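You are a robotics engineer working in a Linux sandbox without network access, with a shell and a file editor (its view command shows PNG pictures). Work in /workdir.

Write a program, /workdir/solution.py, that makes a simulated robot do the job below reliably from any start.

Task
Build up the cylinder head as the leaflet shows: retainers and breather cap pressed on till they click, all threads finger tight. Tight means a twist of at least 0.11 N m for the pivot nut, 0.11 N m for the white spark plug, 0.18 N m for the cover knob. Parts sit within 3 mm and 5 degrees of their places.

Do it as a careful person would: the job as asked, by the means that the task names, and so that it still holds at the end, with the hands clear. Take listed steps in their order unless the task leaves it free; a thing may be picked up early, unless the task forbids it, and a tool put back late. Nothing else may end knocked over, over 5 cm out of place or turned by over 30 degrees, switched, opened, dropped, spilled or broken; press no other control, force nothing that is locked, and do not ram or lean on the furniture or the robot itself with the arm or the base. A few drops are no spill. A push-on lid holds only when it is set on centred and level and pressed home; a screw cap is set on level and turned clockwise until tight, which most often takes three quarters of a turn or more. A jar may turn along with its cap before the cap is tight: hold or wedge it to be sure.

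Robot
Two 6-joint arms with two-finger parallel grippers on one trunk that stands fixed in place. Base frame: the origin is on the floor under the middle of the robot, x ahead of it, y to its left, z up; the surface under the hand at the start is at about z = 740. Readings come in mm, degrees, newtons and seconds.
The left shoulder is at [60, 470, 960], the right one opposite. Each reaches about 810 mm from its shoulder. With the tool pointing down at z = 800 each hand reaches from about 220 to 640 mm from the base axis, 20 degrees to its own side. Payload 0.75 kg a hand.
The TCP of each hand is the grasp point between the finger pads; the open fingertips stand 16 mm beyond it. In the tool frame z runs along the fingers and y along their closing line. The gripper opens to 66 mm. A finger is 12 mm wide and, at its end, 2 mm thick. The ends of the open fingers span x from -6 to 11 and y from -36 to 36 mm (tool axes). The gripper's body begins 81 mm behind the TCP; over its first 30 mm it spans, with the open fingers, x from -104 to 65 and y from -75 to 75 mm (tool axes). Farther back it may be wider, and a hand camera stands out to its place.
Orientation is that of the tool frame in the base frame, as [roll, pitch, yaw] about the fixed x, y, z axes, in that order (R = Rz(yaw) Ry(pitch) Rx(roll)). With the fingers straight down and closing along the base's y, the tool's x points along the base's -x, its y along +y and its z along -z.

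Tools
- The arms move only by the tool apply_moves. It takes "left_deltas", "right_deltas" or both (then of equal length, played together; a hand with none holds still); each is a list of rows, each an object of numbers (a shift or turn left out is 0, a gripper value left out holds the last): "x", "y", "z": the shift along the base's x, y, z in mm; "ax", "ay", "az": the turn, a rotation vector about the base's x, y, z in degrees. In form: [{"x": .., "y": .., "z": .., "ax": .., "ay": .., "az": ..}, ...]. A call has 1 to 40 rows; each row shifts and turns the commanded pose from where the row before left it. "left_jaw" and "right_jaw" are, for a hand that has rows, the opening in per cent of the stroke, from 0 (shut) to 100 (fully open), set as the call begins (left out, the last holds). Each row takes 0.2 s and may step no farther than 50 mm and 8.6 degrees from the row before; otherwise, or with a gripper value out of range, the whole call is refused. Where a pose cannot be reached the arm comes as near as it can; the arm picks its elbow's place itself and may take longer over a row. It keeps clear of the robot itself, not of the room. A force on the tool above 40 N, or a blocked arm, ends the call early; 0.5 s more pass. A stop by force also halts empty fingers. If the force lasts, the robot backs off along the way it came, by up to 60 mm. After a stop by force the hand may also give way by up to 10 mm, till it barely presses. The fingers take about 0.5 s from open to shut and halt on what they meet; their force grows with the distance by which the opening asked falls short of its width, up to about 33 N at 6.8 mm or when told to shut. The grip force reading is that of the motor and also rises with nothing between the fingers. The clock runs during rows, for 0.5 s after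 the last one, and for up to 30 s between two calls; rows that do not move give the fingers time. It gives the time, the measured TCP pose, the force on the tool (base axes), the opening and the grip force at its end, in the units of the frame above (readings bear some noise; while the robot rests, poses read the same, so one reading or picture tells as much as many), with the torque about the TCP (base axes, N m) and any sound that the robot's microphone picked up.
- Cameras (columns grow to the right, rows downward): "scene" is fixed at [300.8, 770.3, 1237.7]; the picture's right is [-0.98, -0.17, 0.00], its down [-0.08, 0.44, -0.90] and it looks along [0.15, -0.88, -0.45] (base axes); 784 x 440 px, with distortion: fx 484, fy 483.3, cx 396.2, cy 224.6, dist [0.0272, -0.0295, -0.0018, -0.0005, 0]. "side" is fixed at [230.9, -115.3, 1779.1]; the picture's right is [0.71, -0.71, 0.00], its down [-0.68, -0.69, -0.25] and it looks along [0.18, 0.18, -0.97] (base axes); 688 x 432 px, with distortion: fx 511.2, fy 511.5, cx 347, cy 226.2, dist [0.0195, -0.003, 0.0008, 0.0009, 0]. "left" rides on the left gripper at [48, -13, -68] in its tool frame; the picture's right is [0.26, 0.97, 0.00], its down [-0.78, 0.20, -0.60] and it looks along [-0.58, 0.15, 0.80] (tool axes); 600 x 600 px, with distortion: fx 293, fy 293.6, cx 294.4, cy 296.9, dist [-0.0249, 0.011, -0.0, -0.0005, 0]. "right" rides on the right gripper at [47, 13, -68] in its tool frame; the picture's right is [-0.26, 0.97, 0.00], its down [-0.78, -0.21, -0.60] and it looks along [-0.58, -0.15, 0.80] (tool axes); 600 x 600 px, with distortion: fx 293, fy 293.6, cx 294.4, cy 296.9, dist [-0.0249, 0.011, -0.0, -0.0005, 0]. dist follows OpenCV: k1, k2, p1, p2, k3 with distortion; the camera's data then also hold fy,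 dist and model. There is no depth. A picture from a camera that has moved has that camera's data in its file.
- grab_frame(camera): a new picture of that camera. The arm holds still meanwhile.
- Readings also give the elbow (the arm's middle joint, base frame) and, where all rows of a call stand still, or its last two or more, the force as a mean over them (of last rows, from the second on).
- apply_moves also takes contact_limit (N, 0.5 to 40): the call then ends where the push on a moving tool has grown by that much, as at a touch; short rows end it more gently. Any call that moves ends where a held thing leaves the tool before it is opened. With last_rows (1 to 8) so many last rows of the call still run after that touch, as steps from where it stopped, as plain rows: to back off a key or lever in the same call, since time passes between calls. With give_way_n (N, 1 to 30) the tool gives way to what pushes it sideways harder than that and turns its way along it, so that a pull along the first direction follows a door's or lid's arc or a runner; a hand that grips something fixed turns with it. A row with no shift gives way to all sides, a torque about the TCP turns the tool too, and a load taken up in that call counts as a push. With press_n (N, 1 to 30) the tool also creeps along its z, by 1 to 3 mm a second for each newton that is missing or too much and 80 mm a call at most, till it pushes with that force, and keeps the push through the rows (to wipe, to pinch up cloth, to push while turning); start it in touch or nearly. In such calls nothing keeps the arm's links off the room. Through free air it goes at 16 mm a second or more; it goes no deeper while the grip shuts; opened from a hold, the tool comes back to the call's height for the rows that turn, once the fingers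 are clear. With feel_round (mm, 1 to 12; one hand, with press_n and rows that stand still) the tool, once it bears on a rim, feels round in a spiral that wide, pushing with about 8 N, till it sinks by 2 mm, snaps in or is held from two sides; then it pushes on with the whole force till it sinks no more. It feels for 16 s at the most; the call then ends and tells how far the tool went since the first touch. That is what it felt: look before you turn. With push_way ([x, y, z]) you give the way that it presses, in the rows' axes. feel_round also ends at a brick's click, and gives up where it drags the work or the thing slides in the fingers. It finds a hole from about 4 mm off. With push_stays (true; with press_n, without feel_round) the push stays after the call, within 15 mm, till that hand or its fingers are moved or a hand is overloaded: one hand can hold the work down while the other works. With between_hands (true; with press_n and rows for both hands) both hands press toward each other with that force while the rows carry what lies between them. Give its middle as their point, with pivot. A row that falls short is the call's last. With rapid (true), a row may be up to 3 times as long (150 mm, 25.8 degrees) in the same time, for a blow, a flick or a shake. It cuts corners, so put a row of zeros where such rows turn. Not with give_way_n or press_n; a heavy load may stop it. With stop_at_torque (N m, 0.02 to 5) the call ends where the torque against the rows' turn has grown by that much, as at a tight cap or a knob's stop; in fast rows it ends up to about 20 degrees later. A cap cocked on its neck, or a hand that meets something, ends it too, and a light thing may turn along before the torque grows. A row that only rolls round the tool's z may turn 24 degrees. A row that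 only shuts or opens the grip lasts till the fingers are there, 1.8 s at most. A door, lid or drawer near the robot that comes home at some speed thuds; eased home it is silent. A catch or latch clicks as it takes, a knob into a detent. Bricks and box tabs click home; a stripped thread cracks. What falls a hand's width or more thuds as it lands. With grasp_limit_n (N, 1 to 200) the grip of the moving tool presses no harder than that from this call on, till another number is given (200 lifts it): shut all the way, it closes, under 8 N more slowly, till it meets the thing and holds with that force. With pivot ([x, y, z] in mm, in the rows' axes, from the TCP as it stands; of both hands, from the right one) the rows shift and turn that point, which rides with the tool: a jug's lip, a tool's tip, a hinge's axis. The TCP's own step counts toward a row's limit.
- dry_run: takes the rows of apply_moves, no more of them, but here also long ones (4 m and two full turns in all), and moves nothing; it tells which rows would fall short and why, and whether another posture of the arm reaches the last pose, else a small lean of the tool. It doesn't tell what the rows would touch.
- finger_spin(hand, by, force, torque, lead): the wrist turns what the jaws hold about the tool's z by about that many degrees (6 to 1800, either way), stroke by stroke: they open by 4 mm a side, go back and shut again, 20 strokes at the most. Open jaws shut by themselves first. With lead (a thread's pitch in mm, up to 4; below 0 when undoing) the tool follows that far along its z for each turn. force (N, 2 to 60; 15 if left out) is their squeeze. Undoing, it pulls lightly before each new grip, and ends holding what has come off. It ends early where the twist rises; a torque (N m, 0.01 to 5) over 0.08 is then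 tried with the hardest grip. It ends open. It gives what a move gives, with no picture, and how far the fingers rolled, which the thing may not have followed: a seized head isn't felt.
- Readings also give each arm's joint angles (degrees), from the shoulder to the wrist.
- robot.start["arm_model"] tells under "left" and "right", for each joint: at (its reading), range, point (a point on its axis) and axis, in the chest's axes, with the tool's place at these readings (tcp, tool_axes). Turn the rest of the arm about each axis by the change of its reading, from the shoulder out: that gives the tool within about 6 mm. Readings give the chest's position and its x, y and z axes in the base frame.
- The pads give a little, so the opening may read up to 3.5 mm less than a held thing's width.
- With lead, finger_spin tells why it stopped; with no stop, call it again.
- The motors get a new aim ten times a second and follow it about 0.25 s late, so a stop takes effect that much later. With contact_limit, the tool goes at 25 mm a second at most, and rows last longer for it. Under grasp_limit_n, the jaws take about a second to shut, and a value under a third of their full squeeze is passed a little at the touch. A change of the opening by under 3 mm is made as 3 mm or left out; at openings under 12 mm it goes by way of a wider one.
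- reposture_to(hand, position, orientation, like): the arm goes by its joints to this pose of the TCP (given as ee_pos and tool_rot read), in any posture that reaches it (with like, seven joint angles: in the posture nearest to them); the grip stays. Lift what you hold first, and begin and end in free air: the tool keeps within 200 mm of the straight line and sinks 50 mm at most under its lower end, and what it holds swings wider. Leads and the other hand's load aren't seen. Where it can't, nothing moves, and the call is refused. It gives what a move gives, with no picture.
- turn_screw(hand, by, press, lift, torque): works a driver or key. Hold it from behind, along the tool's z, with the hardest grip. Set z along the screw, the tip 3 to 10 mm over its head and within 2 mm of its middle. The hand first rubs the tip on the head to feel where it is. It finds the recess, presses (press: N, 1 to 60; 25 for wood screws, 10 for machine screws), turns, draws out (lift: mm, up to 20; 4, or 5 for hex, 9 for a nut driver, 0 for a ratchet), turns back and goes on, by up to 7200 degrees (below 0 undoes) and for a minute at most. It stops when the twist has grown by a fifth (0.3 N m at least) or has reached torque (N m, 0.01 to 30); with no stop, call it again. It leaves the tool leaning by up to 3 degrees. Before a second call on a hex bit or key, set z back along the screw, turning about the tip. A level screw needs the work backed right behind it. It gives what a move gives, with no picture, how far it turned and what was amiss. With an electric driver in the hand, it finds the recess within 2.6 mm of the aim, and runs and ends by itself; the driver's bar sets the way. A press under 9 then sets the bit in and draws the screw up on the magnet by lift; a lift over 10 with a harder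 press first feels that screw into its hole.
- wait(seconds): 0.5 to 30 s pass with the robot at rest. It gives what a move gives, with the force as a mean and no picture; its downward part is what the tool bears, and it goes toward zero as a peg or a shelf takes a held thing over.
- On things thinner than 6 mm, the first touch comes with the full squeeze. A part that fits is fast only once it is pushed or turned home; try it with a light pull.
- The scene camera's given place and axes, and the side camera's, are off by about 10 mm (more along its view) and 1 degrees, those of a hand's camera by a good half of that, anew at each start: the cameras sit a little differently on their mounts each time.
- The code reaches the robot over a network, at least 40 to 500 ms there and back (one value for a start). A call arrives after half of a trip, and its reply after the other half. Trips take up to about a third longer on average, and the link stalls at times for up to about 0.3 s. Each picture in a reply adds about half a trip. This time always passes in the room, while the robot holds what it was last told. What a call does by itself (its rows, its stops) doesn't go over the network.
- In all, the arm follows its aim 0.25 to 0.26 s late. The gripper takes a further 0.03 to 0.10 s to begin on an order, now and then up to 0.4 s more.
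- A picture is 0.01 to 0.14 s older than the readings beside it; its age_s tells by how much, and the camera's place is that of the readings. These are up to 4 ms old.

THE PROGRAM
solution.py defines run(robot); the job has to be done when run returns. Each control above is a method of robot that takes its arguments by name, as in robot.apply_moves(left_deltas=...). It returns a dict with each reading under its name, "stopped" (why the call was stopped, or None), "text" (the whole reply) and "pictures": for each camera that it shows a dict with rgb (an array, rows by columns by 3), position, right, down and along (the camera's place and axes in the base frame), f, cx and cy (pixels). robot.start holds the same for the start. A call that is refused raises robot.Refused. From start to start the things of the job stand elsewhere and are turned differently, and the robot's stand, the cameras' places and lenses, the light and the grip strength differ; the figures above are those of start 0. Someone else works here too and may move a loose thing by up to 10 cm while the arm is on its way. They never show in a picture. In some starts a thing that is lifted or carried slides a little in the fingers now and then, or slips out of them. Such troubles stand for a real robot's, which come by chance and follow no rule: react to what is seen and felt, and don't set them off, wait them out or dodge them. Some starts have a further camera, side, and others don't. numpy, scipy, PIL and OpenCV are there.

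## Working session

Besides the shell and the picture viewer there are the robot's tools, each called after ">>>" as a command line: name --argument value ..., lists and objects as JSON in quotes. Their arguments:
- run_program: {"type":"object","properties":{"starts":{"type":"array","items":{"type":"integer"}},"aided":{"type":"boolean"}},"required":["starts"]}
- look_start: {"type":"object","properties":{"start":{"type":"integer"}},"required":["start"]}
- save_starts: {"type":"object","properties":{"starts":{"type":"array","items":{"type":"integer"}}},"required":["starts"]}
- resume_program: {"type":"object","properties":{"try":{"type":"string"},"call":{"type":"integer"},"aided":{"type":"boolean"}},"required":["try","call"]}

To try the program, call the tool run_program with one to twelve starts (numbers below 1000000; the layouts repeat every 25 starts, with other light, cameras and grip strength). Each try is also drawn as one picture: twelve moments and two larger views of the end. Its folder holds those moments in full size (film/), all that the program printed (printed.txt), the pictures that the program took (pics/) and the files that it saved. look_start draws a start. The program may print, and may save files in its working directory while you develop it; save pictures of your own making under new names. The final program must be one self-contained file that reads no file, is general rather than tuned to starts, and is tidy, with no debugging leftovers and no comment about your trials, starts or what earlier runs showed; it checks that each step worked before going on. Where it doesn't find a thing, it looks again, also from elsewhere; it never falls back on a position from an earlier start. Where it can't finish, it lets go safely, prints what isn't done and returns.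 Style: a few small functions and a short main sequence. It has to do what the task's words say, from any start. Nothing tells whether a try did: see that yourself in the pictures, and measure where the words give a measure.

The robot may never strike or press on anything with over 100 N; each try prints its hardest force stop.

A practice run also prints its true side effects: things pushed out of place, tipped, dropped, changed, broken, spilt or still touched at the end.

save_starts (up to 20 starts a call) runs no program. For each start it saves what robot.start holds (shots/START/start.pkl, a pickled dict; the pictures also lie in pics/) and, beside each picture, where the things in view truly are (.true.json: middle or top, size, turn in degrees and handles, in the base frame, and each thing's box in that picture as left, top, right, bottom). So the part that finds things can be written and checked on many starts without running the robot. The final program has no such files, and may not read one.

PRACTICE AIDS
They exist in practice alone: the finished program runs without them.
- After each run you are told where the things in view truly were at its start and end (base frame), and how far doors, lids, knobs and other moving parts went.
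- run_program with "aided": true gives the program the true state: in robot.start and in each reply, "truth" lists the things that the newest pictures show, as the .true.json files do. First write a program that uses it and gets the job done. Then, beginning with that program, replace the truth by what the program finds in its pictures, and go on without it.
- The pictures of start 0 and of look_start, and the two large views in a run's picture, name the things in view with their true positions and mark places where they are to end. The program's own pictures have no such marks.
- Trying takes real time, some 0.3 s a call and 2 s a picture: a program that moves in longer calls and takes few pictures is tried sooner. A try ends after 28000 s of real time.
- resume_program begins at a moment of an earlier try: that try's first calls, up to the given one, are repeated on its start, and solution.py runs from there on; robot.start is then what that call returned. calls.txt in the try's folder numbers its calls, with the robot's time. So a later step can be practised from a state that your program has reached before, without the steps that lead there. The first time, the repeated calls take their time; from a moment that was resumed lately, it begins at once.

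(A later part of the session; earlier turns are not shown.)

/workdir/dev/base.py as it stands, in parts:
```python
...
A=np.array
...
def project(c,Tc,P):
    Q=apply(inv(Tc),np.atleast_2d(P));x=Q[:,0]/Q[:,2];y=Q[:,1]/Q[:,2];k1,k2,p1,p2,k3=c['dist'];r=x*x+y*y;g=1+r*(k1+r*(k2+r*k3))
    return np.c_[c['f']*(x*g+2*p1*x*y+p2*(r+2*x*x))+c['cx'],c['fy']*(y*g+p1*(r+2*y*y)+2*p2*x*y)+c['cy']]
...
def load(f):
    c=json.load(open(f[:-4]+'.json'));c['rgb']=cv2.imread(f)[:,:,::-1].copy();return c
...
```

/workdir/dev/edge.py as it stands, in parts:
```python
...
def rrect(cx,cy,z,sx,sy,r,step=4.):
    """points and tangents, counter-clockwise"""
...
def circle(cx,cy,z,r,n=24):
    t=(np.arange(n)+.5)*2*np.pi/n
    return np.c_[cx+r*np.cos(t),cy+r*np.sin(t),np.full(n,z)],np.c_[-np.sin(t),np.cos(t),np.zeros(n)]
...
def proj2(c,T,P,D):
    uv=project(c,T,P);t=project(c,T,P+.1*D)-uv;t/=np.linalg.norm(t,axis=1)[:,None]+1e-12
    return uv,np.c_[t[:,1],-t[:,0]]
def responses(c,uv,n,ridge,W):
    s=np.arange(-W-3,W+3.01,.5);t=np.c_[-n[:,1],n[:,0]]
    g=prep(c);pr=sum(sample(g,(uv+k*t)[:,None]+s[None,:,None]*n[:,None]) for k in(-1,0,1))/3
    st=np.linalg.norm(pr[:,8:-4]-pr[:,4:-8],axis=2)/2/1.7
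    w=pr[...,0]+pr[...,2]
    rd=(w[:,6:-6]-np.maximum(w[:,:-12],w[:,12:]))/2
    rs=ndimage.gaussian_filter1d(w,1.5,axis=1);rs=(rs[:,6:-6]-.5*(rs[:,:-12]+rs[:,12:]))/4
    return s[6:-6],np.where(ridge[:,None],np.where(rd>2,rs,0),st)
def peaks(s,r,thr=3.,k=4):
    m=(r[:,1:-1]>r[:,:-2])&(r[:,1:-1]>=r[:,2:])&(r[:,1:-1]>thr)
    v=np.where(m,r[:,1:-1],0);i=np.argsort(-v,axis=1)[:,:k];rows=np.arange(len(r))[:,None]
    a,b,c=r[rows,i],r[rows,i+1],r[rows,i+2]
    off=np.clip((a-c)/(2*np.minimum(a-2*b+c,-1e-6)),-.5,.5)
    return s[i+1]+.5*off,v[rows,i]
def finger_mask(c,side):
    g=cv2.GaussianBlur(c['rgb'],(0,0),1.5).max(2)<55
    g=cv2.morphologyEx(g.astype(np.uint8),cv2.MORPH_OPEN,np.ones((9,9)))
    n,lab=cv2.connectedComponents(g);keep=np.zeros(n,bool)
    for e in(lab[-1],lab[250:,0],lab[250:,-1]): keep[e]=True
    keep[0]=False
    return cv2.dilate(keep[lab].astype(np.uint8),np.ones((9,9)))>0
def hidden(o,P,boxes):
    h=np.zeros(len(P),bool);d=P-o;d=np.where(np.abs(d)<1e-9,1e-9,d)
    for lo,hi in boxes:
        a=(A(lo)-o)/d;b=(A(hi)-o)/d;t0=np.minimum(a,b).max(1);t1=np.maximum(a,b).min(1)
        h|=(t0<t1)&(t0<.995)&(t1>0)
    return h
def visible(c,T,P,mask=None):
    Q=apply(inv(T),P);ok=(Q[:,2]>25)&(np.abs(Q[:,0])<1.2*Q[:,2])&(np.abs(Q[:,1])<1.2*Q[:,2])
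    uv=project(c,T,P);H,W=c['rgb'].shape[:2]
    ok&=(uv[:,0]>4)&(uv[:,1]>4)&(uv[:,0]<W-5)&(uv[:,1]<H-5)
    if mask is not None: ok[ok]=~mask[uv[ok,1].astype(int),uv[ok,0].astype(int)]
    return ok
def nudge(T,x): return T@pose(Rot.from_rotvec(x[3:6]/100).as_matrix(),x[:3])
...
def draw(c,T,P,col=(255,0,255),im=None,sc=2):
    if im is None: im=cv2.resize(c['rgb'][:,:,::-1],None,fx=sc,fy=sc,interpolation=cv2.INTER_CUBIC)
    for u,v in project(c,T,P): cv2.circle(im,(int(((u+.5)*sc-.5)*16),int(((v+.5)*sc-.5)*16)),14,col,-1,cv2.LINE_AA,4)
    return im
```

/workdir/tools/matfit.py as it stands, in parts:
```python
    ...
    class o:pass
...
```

View /workdir/v/a.png

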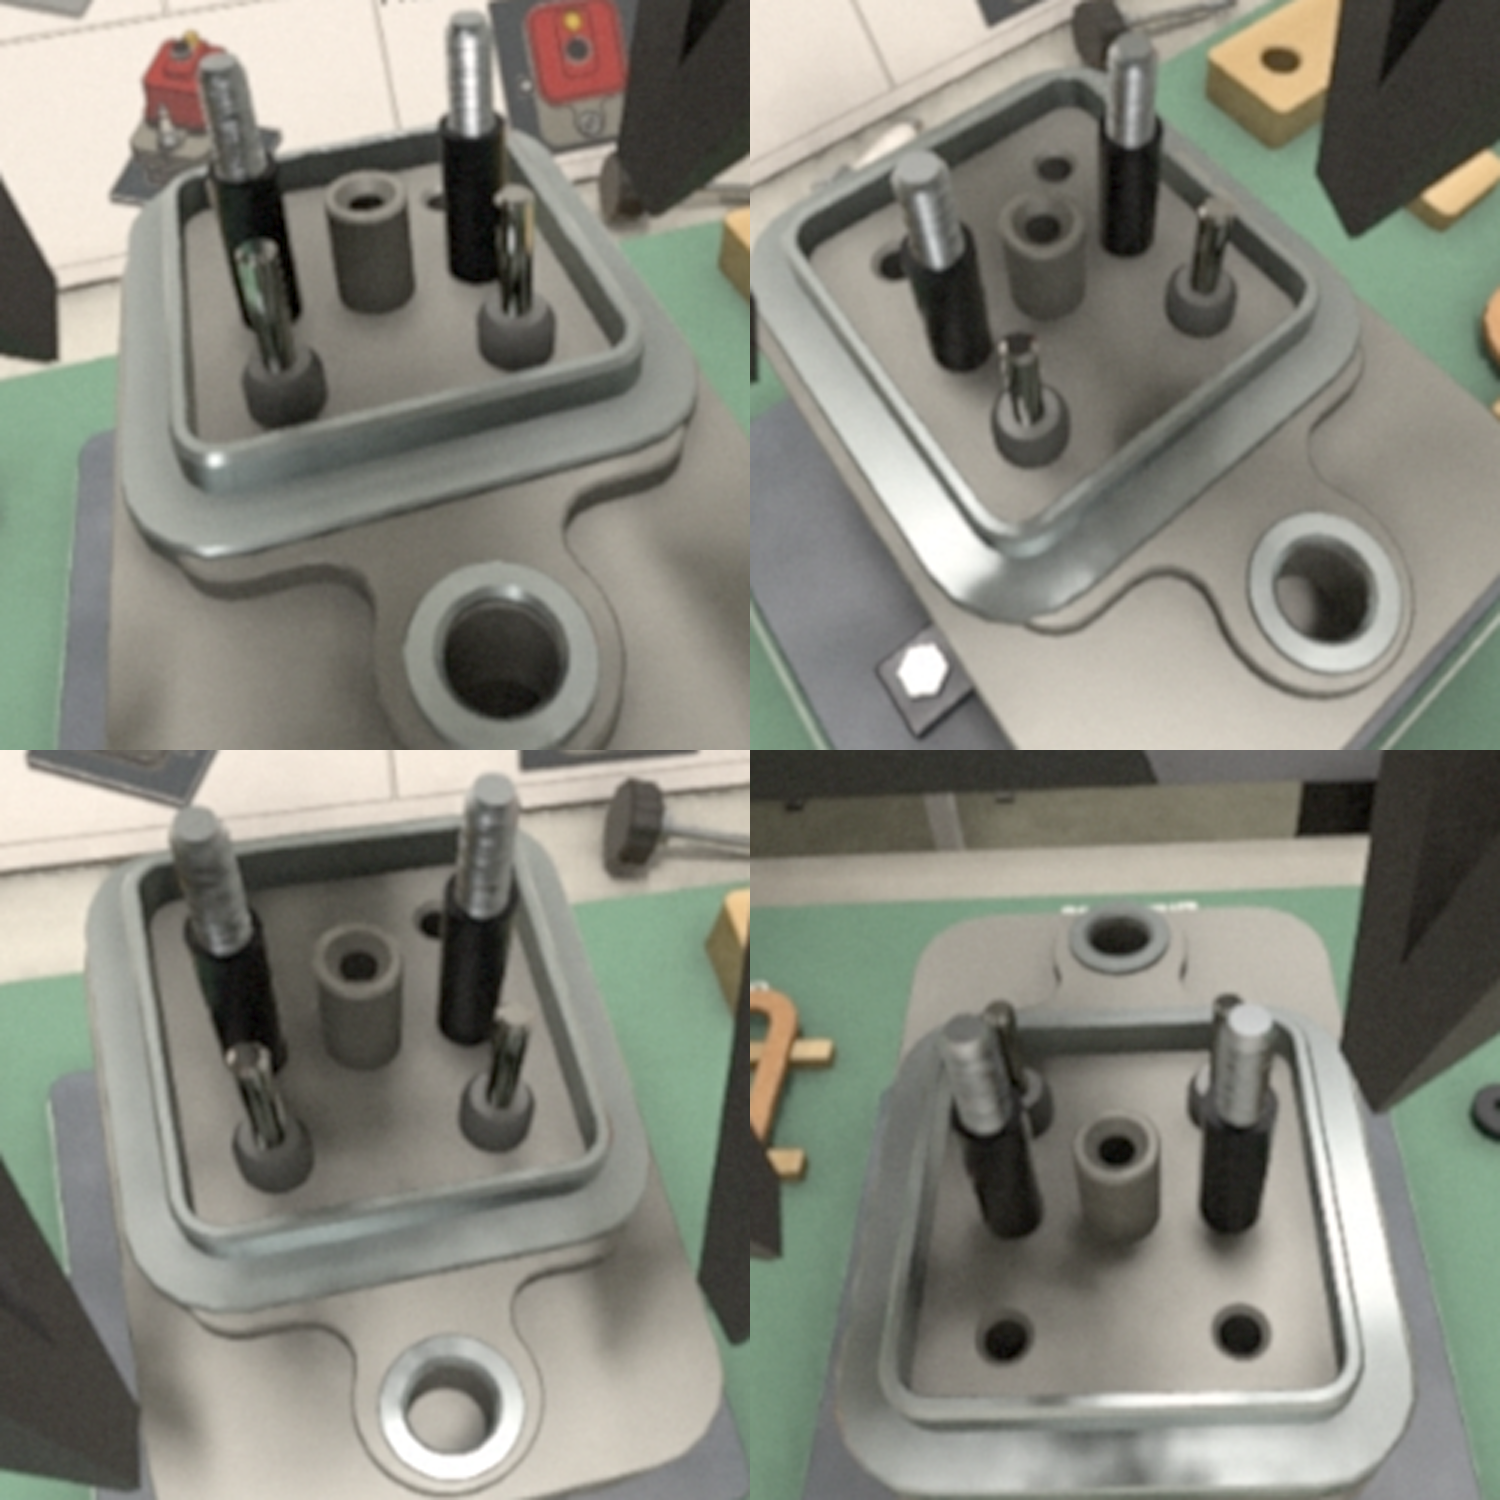

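```bash
cd /workdir; cat >> dev/edge.py <<'E'
def sil(o,cx,cy,r,z0,z1,n):
    d=A([o[0]-cx,o[1]-cy]);L=max(np.linalg.norm(d),r*1.01);d=d/L;k=r/L;t=A([-d[1],d[0]])*np.sqrt(1-k*k)
    z=z0+(np.arange(n)+.5)/n*(z1-z0)
    P=np.vstack([np.c_[np.tile(A([cx,cy])+r*(k*d+s*t),(n,1)),z] for s in(1,-1)])
    return P,np.repeat([[0,0,1.],[0,0,-1.]],n,0)
def hidden_cyl(o,P,cyls):
    h=np.zeros(len(P),bool);d=P-o;a=d[:,0]**2+d[:,1]**2+1e-9;dz=np.where(np.abs(d[:,2])<1e-9,1e-9,d[:,2])
    for cx,cy,r,z0,z1 in cyls:
        e=o[:2]-[cx,cy];b=d[:,:2]@e;disc=b*b-a*(e@e-r*r);s=np.sqrt(np.maximum(disc,0))
        u,v=(z0-o[2])/dz,(z1-o[2])/dz
        t0=np.maximum((-b-s)/a,np.minimum(u,v));t1=np.minimum((-b+s)/a,np.maximum(u,v))
        h|=(disc>0)&(t0<t1)&(t0<.995)&(t1>0)
    return h
def rr(cx,cy,z,sx,sy,r,ref,step=4.):
    """rounded rectangle sampled like the reference sizes, so the point count stays"""
    P,D=rrect(0,0,z,*ref,step);c0=np.clip(P[:,:2],-(A(ref[:2])/2-ref[2]),A(ref[:2])/2-ref[2]);n=P[:,:2]-c0
    n=n/ref[2] if ref[2]>0 else n
    P[:,:2]=c0*(A([sx,sy])/2-r)/(A(ref[:2])/2-ref[2])+n*r+[cx,cy];return P,D
def joint(C,Ts,Ms,par,model,vis,free,plan,pw=.05,camprior=1e-2,fixcam=False):
    par=dict(par)
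    for W,sig in plan:
        blocks=[]
        for c,T,m in zip(C,Ts,Ms):
            P,D,R,G=model(par,T[:3,3]);ok=visible(c,T,P,m)&vis(par,T[:3,3],P,D,G)
            if ok.sum()<5: blocks.append(None);continue
            P,D,R=P[ok],D[ok],R[ok];uv,n=proj2(c,T,P,D);s,r=responses(c,uv,n,R,W);off,v=peaks(s,r)
            J=np.stack([((project(c,nudge(T,1e-3*e),P)-uv)*n).sum(1)/1e-3 for e in np.eye(6)],1)
            Jp=np.stack([((project(c,T,model({**par,k:par[k]+1e-3},T[:3,3])[0][ok])-uv)*n).sum(1)/1e-3 for k in free],1)
            blocks.append((J*(0 if fixcam else 1),Jp,off,np.minimum(v,15)/15,G[ok]))
        N=len(free);x=np.zeros(N+6*len(C))
        for it in range(8):
            H=np.diag(np.r_[np.full(N,pw),np.full(6*len(C),camprior)]);g=-H@x;st={}
            for i,b in enumerate(blocks):
                if b is None: continue
                J=np.c_[b[1],b[0]];ix=np.r_[np.arange(N),N+6*i+np.arange(6)]
                e=b[2]-(J@x[ix])[:,None];w=b[3]*np.exp(-.5*(e/sig)**2);w=w/(w.sum(1,keepdims=True)+.1)
                H[np.ix_(ix,ix)]+=(J*w.sum(1)[:,None]).T@J/sig**2;g[ix]+=J.T@(w*e).sum(1)/sig**2
                for k in np.unique(b[4]): q=b[4]==k;st[k]=st.get(k,0)+A([q.sum(),(w[q].sum(1)>.4).sum(),(w*e*e)[q].sum(),w[q].sum()])
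            x+=np.linalg.solve(H,g)
        for k,d in zip(free,x): par[k]+=d
        Ts=[nudge(T,x[N+6*i:N+6*i+6]) for i,T in enumerate(Ts)]
    return par,Ts,{k:(int(v[0]),round(v[1]/v[0],2),round(float(np.sqrt(v[2]/(v[3]+1e-9))),2)) for k,v in st.items()}
E
cat > tools/headfit.py <<'E'
import sys,os; sys.path.insert(0,'/workdir/tools')
from matfit import *
par.update(px=-53,pz=847,pro=12,pri=7.5,pzi=846,sx=20,sy=20,sr=5.5,sz=879,tr=4,vx=-3,vr=3,br=7,bz=868,bri=3.2,bzi=865,ox=43,orr=4,oz=844.5,fz=850,fsx=98,fsy=94,fr=14,lz=855,lsx=76,lsy=72,lr=5,floor=846,tx=-1,tsx=142,tsy=104,trr=16,tz=841,plz=762,plsx=160,plsy=164,plr=5,
  h1x=80,h1y=175,h1z=776,h1sx=34,h1sy=84,h2x=80,h2y=-177.5,h2z=772,h2sx=38,h2sy=89,h3x=15,h3y=-165,h3z=762,h3s=34,h2a=-150,h2ar=7.5,h2b=-205,h2br=4,h3r=5,gr=6,losx=80,losy=76,lor=7,loz=850)
def model(p,o):
    g=type('g',(),p);L={}
    for k,(x,y,r) in enumerate(((-125,150,g.r1),(-125,200,g.r1),(-65,150,g.r2),(-65,200,g.r2),(g.nx1,g.ny,g.r3),(g.nx2,g.ny,g.r3))): L[f'w_c{k}']=circle(x,y,750,r)
    L['w_r1']=rr(g.rx,150,750,g.rsx,g.rsy,5,(68,26,5));L['w_r2']=rr(g.rx,200,750,g.rsx,g.rsy,5,(68,26,5))
    L['w_head']=rr(g.hx,0,750,g.hsx,g.hsy,5,(168,172,5));L['w_cov']=rr(g.cx,g.cy,750,g.csx,g.csy,5,(106,102,5))
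    L['board']=rr((g.bx0+g.bx1)/2,(g.by0+g.by1)/2,750,g.bx1-g.bx0,g.by1-g.by0,0,(310,714,0),8)
    L['plugo']=circle(g.px,0,g.pz,g.pro);L['plugi']=circle(g.px,0,g.pzi,g.pri,16)
    for s in(1,-1):
        L[f'stud{s}']=sil(o,g.sx,s*g.sy,g.sr,850,876,8);L[f'thr{s}']=sil(o,g.sx,s*g.sy,g.tr,882,894,4);L[f'stem{s}']=sil(o,g.vx,s*g.sy,g.vr,857,875,5)
        L[f'rod{s}']=circle(g.ox,s*g.sy,g.oz,g.orr,12)
        L[f'sh{s}']=circle(g.sx,s*g.sy,g.sz,g.tr,12)
    L['boss']=sil(o,g.sx,0,g.br,849,865,5);L['bosst']=circle(g.sx,0,g.bz,g.br,12);L['bossi']=circle(g.sx,0,g.bzi,g.bri,10)
    L['flange']=rr(g.sx,0,g.fz,g.fsx,g.fsy,g.fr,(98,94,14));L['lipi']=rr(g.sx,0,g.lz,g.lsx,g.lsy,g.lr,(76,72,5));L['floor']=rr(g.sx,0,g.floor,g.lsx,g.lsy,g.lr,(76,72,5))
    L['lipo']=rr(g.sx,0,g.lz,g.losx,g.losy,g.lor,(80,76,7));L['lipf']=rr(g.sx,0,g.loz,g.losx,g.losy,g.lor,(80,76,7))
    L['fin']=rr(g.tx,0,g.tz,g.tsx,g.tsy,g.trr,(142,104,16));L['plate']=rr(g.hx,0,g.plz,g.plsx,g.plsy,g.plr,(160,164,5))
    L['h1']=rr(g.h1x,g.h1y,g.h1z,g.h1sx,g.h1sy,4,(34,84,4));L['h2']=rr(g.h2x,g.h2y,g.h2z,g.h2sx,g.h2sy,4,(38,89,4));L['h3']=rr(g.h3x,g.h3y,g.h3z,g.h3s,g.h3s,4,(34,34,4))
    L['h2a']=circle(g.h2x,g.h2a,g.h2z,g.h2ar,16);L['h2b']=circle(g.h2x,g.h2b,g.h2z,g.h2br,12);L['h3h']=circle(g.h3x,g.h3y,g.h3z,g.h3r,12)
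    G=np.concatenate([[k]*len(v[0]) for k,v in L.items()])
    return np.vstack([v[0] for v in L.values()]),np.vstack([v[1] for v in L.values()]),np.char.startswith(G,'w_'),G
def vis(p,o,P,D,G):
    g=type('g',(),p)
    h=hidden(o,P,[((-79,-81,750),(79,81,g.plz-1)),((-64,-46,750),(64,46,839)),((63,134,750),(97,216,774)),((62,-221,750),(98,-134,770))])
    h|=hidden_cyl(o,P,[(g.sx,s*20,5,846,877) for s in(1,-1)]+[(g.sx,s*20,3.5,846,897) for s in(1,-1)]+[(g.vx,s*20,2.5,846,877) for s in(1,-1)]+[(g.sx,0,6.4,846,863)])
    out=np.c_[D[:,1],-D[:,0]];facing=((o-P)[:,:2]*out).sum(1)>0
    h|=(G=='floor')&facing;h|=(G=='lipf')&~facing;h|=np.char.startswith(G,'sh')&~facing
    h|=(G=='fin')&(P[:,0]>-25);h|=(o[2]<P[:,2]+25)&(D[:,2]==0)
    return ~h
if __name__=='__main__':
    Ts=pickle.load(open('v/Ts.pkl','rb'));Ms=[finger_mask(c,0) for c in C]
    mat='bx0 bx1 by0 by1 r1 r2 r3 nx1 nx2 ny rsx rsy rx hsx hsy cx cy csx csy'.split()
    keep=[i for i,f in enumerate(fs) if not any(k in f[-14:] for k in('101','085','062','071'))]
    C,Ts,Ms,fs=[[a[i] for i in keep] for a in(C,Ts,Ms,fs)]
    def vmat(p,o,P,D,G): return vis(p,o,P,D,G)&(P[:,2]==750)
    par,Ts,st=joint(C,Ts,Ms,par,model,vmat,mat,((20,8),(15,5),(10,3),(6,2),(4,1.2)))
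    print({k:round(float(par[k]),1) for k in mat})
    par,Ts,st=joint(C,Ts,Ms,par,model,vis,[k for k in par if k not in('hx',)],((10,4),(8,3),(6,2),(4,1.5),(3,1),(3,.8)),pw=.3)
    print({k:round(float(v),1) for k,v in par.items()});print({str(k):tuple(map(float,v)) for k,v in st.items()})
    pickle.dump((par,Ts,fs),open('v/head.pkl','wb'))
    ims=[]
    for k in('034','036','054','048'):
        i=[i for i,f in enumerate(fs) if k in f[-14:]][0];T=Ts[i];u,v=project(C[i],T,[0,0,860])[0].astype(int)
        P,D,R,G=model(par,T[:3,3]);im=draw(C[i],T,P[vis(par,T[:3,3],P,D,G)],sc=3)
        ims.append(im[3*(v-140):3*(v+110),3*(u-125):3*(u+125)][::-1,::-1])
    cv2.imwrite('v/a.png',np.vstack([np.hstack(ims[:2]),np.hstack(ims[2:])]))
E
time python3 tools/headfit.py
```

```text
{'bx0': -184.6, 'bx1': 124.2, 'by0': -359.7, 'by1': 360.2, 'r1': 13.9, 'r2': 13.9, 'r3': 11.8, 'nx1': -124.8, 'nx2': -65.1, 'ny': 270.2, 'rsx': 66.9, 'rsy': 25.3, 'rx': 3.6, 'hsx': 166.7, 'hsy': 171.1, 'cx': -15.0, 'cy': -284.9, 'csx': 107.0, 'csy': 103.9}
{'bx0': -184.6, 'bx1': 124.3, 'by0': -360.3, 'by1': 360.6, 'r1': 13.9, 'r2': 13.9, 'r3': 11.8, 'nx1': -124.7, 'nx2': -65.0, 'ny': 270.2, 'rsx': 66.8, 'rsy': 25.2, 'rx': 3.6, 'hx': 0.0, 'hsx': 166.9, 'hsy': 171.5, 'cx': -15.1, 'cy': -285.5, 'csx': 107.1, 'csy': 104.2, 'px': -54.2, 'pz': 842.3, 'pro': 10.3, 'pri': 7.8, 'pzi': 847.7, 'sx': 18.4, 'sy': 20.1, 'sr': 5.5, 'sz': 876.9, 'tr': 1.9, 'vx': -3.2, 'vr': 1.5, 'br': 7.3, 'bz': 867.5, 'bri': 3.1, 'bzi': 865.6, 'ox': 42.6, 'orr': 3.6, 'oz': 844.6, 'fz': 848.0, 'fsx': 98.0, 'fsy': 93.8, 'fr': 18.6, 'lz': 854.0, 'lsx': 77.0, 'lsy': 71.5, 'lr': 7.7, 'floor': 845.0, 'tx': -0.0, 'tsx': 141.5, 'tsy': 100.2, 'trr': 18.4, 'tz': 839.9, 'plz': 757.1, 'plsx': 166.0, 'plsy': 168.2, 'plr': 8.8, 'h1x': 80.4, 'h1y':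 175.7, 'h1z': 779.4, 'h1sx': 32.6, 'h1sy': 82.6, 'h2x': 82.7, 'h2y': -176.1, 'h2z': 771.1, 'h2sx': 39.6, 'h2sy': 90.8, 'h3x': 18.4, 'h3y': -165.4, 'h3z': 761.2, 'h3s': 34.4, 'h2a': -150.4, 'h2ar': 7.2, 'h2b': -205.6, 'h2br': 3.1, 'h3r': 4.7, 'gr': 6.0, 'losx': 77.2, 'losy': 71.6, 'lor': 8.7, 'loz': 853.5}
{'board': (1964.0, 0.89, 0.43), 'boss': (147.0, 0.87, 0.73), 'bossi': (130.0, 0.92, 0.66), 'bosst': (163.0, 0.86, 0.78), 'fin': (525.0, 0.96, 0.55), 'flange': (1211.0, 0.84, 0.72), 'floor': (580.0, 0.93, 0.74), 'h1': (680.0, 0.94, 0.37), 'h2': (788.0, 1.0, 0.31), 'h2a': (224.0, 1.0, 0.44), 'h2b': (122.0, 1.0, 0.28), 'h3': (498.0, 1.0, 0.34), 'h3h': (166.0, 1.0, 0.42), 'lipf': (383.0, 0.87, 0.73), 'lipi': (965.0, 0.94, 0.63), 'lipo': (1014.0, 0.94, 0.63), 'plate': (1572.0, 0.77, 0.8), 'plugi': (191.0, 0.94, 0.84), 'plugo': (303.0, 0.72, 0.98), 'rod-1': (129.0, 0.97, 0.58), 'rod1': (141.0, 0.87, 0.58), 'stud-1': (239.0, 0.92, 0.64), 'stud1': (258.0, 0.92, 0.57), 'w_c0': (259.0, 1.0, 0.37), 'w_c2': (315.0, 0.97, 0.26), 'w_c3': (299.0, 0.76, 0.4), 'w_head': (1599.0, 0.76, 0.45), 'w_r1': (617.0, 0.97, 0.26), 'w_r2': (562.0, 0.75, 0.4), 'w_c1': (248.0, 0.98, 0.41), 'w_cov': (1251.0, 0.78, 0.34), 'w_c4': (150.0, 0.99, 0.25), 'w_c5': (232.0, 0.98, 0.23), 'sh-1': (4.0, 1.0, 0.37), 'sh1': (4.0, 1.0, 0.28)}Traceback (most recent call last):
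  File "/workdir/tools/headfit.py", line 46, in <module>
    P,D,R,G=model(par,T[:3,3]);im=draw(C[i],T,P[vis(par,T[:3,3],P,D,G)],sc=3)
                                  ~~~~^^^^^^^^^^^^^^^^^^^^^^^^^^^^^^^^^^^^^^^
  File "/workdir/dev/edge.py", line 76, in draw
    for u,v in project(c,T,P): cv2.circle(im,(int(((u+.5)*sc-.5)*16),int(((v+.5)*sc-.5)*16)),14,col,-1,cv2.LINE_AA,4)
                               ~~~~~~~~~~^^^^^^^^^^^^^^^^^^^^^^^^^^^^^^^^^^^^^^^^^^^^^^^^^^^^^^^^^^^^^^^^^^^^^^^^^^^^
cv2.error: OpenCV(4.12.0) :-1: error: (-5:Bad argument) in function 'circle'
> Overload resolution failed:
>  - Can't parse 'center'. Sequence item with index 0 has a wrong type
>  - Can't parse 'center'. Sequence item with index 0 has a wrong type


real	1m11.445s
user	1m13.042s
sys	0m0.316s
```

View /workdir/v/a.png

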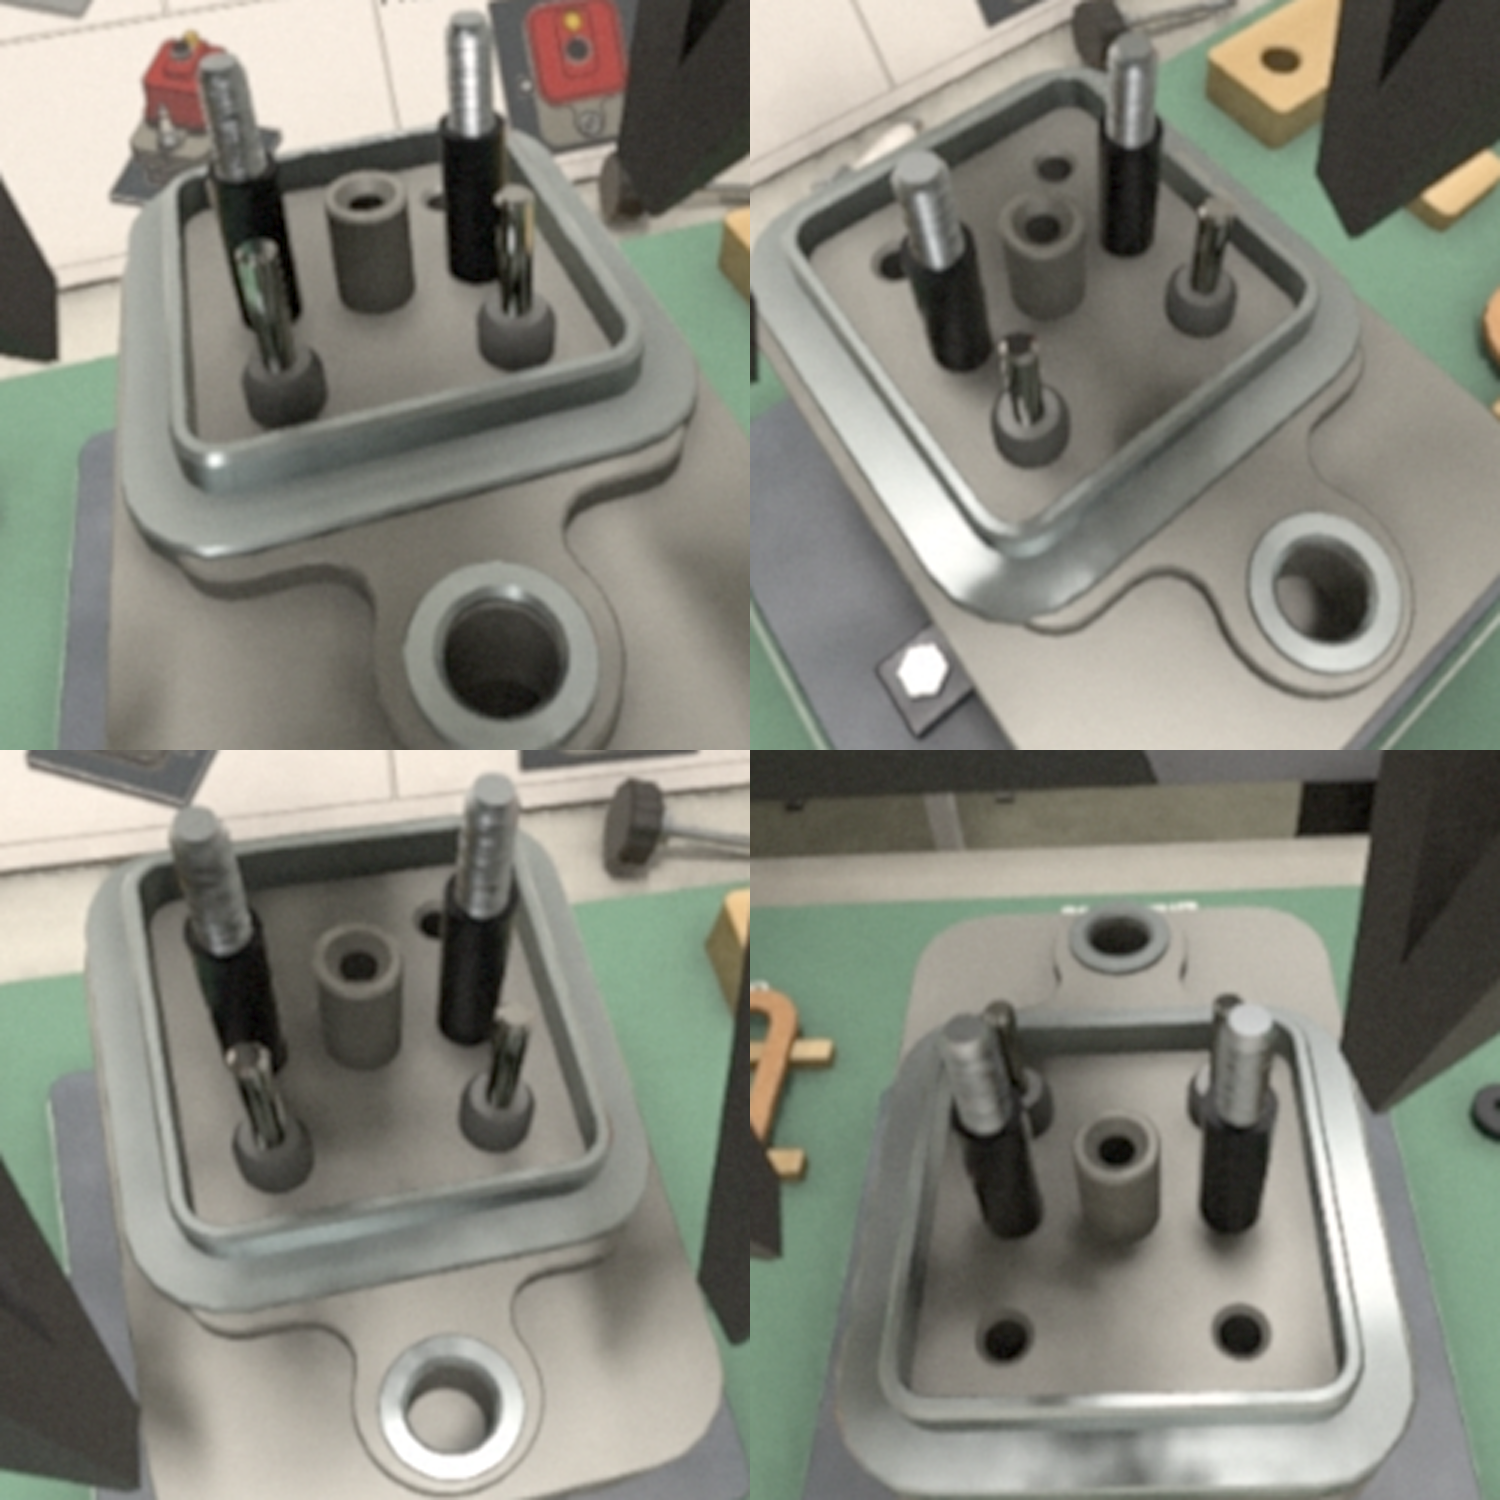

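```bash
cd /workdir; sed -i 's/    for u,v in project(c,T,P): cv2.circle/    for u,v in project(c,T,P[visible(c,T,P)]): cv2.circle/' dev/edge.py; cat > tools/headfit2.py <<'E'
import sys,os; sys.path.insert(0,'/workdir/tools')
from headfit import *
par,Ts,fs=pickle.load(open('v/head.pkl','rb'));C=[load(f) for f in fs];Ms=[finger_mask(c,0) for c in C]
par.update(tr=4,vr=3,vx=-4.5,sz=879,pz=846.5,pro=12,pzi=845.5,pri=7.3,plz=762,plsx=160,plsy=164,plr=6,losx=79.5,losy=75.5,lor=10,loz=848,lsx=75.5,lsy=71.5,lr=7.7,fr=19)
par,Ts,st=joint(C,Ts,Ms,par,model,vis,[k for k in par if k not in('hx',)],((4,1.5),(3,1.2),(3,1),(3,.7),(3,.6)),pw=2)
print({k:round(float(v),1) for k,v in par.items()});print({str(k):tuple(map(float,v)) for k,v in st.items()})
pickle.dump((par,Ts,fs),open('v/head2.pkl','wb'))
ims=[]
for k in('034','036','054','048'):
    i=[i for i,f in enumerate(fs) if k in f[-14:]][0];T=Ts[i];u,v=project(C[i],T,[0,0,860])[0].astype(int)
    P,D,R,G=model(par,T[:3,3]);im=draw(C[i],T,P[vis(par,T[:3,3],P,D,G)],sc=3)
    ims.append(im[3*(v-140):3*(v+110),3*(u-125):3*(u+125)][::-1,::-1])
cv2.imwrite('v/a.png',np.vstack([np.hstack(ims[:2]),np.hstack(ims[2:])]))
E
time python3 tools/headfit2.py
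```

```text
{'bx0': -184.6, 'bx1': 124.3, 'by0': -360.5, 'by1': 360.5, 'r1': 13.9, 'r2': 13.9, 'r3': 11.8, 'nx1': -124.7, 'nx2': -65.0, 'ny': 270.1, 'rsx': 66.8, 'rsy': 25.3, 'rx': 3.5, 'hx': 0.0, 'hsx': 167.2, 'hsy': 172.2, 'cx': -15.3, 'cy': -285.8, 'csx': 107.2, 'csy': 104.2, 'px': -54.2, 'pz': 847.9, 'pro': 11.6, 'pri': 7.9, 'pzi': 848.0, 'sx': 18.1, 'sy': 20.2, 'sr': 5.5, 'sz': 877.8, 'tr': 3.8, 'vx': -3.8, 'vr': 2.6, 'br': 7.4, 'bz': 867.7, 'bri': 3.1, 'bzi': 865.7, 'ox': 42.4, 'orr': 3.6, 'oz': 844.7, 'fz': 848.2, 'fsx': 97.9, 'fsy': 93.9, 'fr': 18.7, 'lz': 854.1, 'lsx': 77.2, 'lsy': 71.5, 'lr': 7.4, 'floor': 845.1, 'tx': -0.2, 'tsx': 141.6, 'tsy': 100.4, 'trr': 18.5, 'tz': 840.0, 'plz': 760.9, 'plsx': 159.2, 'plsy': 163.4, 'plr': 4.8, 'h1x': 80.4, 'h1y': 175.7, 'h1z': 779.4, 'h1sx': 32.7, 'h1sy': 82.6, 'h2x': 82.7, 'h2y': -176.5, 'h2z': 771.1, 'h2sx': 39.7, 'h2sy': 90.9, 'h3x': 18.3, 'h3y': -165.8, 'h3z': 761.3, 'h3s': 34.4, 'h2a': -150.7, 'h2ar': 7.2, 'h2b': -206.0, 'h2br': 3.1, 'h3r': 4.7, 'gr': 6.0, 'losx': 77.7, 'losy': 71.6, 'lor': 6.8, 'loz': 846.9}
{'board': (1968.0, 0.87, 0.34), 'boss': (145.0, 0.85, 0.51), 'bossi': (130.0, 0.87, 0.56), 'bosst': (161.0, 0.81, 0.65), 'fin': (523.0, 0.94, 0.4), 'flange': (1213.0, 0.79, 0.57), 'floor': (576.0, 0.84, 0.62), 'h1': (679.0, 0.92, 0.32), 'h2': (787.0, 0.99, 0.29), 'h2a': (224.0, 1.0, 0.43), 'h2b': (121.0, 1.0, 0.26), 'h3': (498.0, 1.0, 0.31), 'h3h': (166.0, 1.0, 0.4), 'lipf': (383.0, 0.61, 0.73), 'lipi': (961.0, 0.86, 0.58), 'lipo': (1017.0, 0.84, 0.58), 'plate': (1585.0, 0.87, 0.46), 'plugi': (191.0, 0.86, 0.69), 'plugo': (300.0, 0.85, 0.48), 'rod-1': (128.0, 0.95, 0.48), 'rod1': (141.0, 0.85, 0.52), 'sh-1': (85.0, 0.94, 0.46), 'sh1': (82.0, 0.93, 0.44), 'stem-1': (125.0, 0.81, 0.59), 'stem1': (115.0, 0.88, 0.57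), 'stud-1': (239.0, 0.91, 0.49), 'stud1': (258.0, 0.92, 0.45), 'thr-1': (134.0, 0.78, 0.67), 'thr1': (123.0, 0.8, 0.6), 'w_c0': (259.0, 0.99, 0.32), 'w_c2': (315.0, 0.97, 0.24), 'w_c3': (299.0, 0.75, 0.3), 'w_head': (1549.0, 0.77, 0.39), 'w_r1': (619.0, 0.96, 0.26), 'w_r2': (561.0, 0.73, 0.36), 'w_c1': (248.0, 0.96, 0.33), 'w_cov': (1252.0, 0.77, 0.27), 'w_c4': (150.0, 1.0, 0.23), 'w_c5': (232.0, 0.99, 0.21)}
real	0m47.577s
user	0m49.037s
sys	0m0.272s
```

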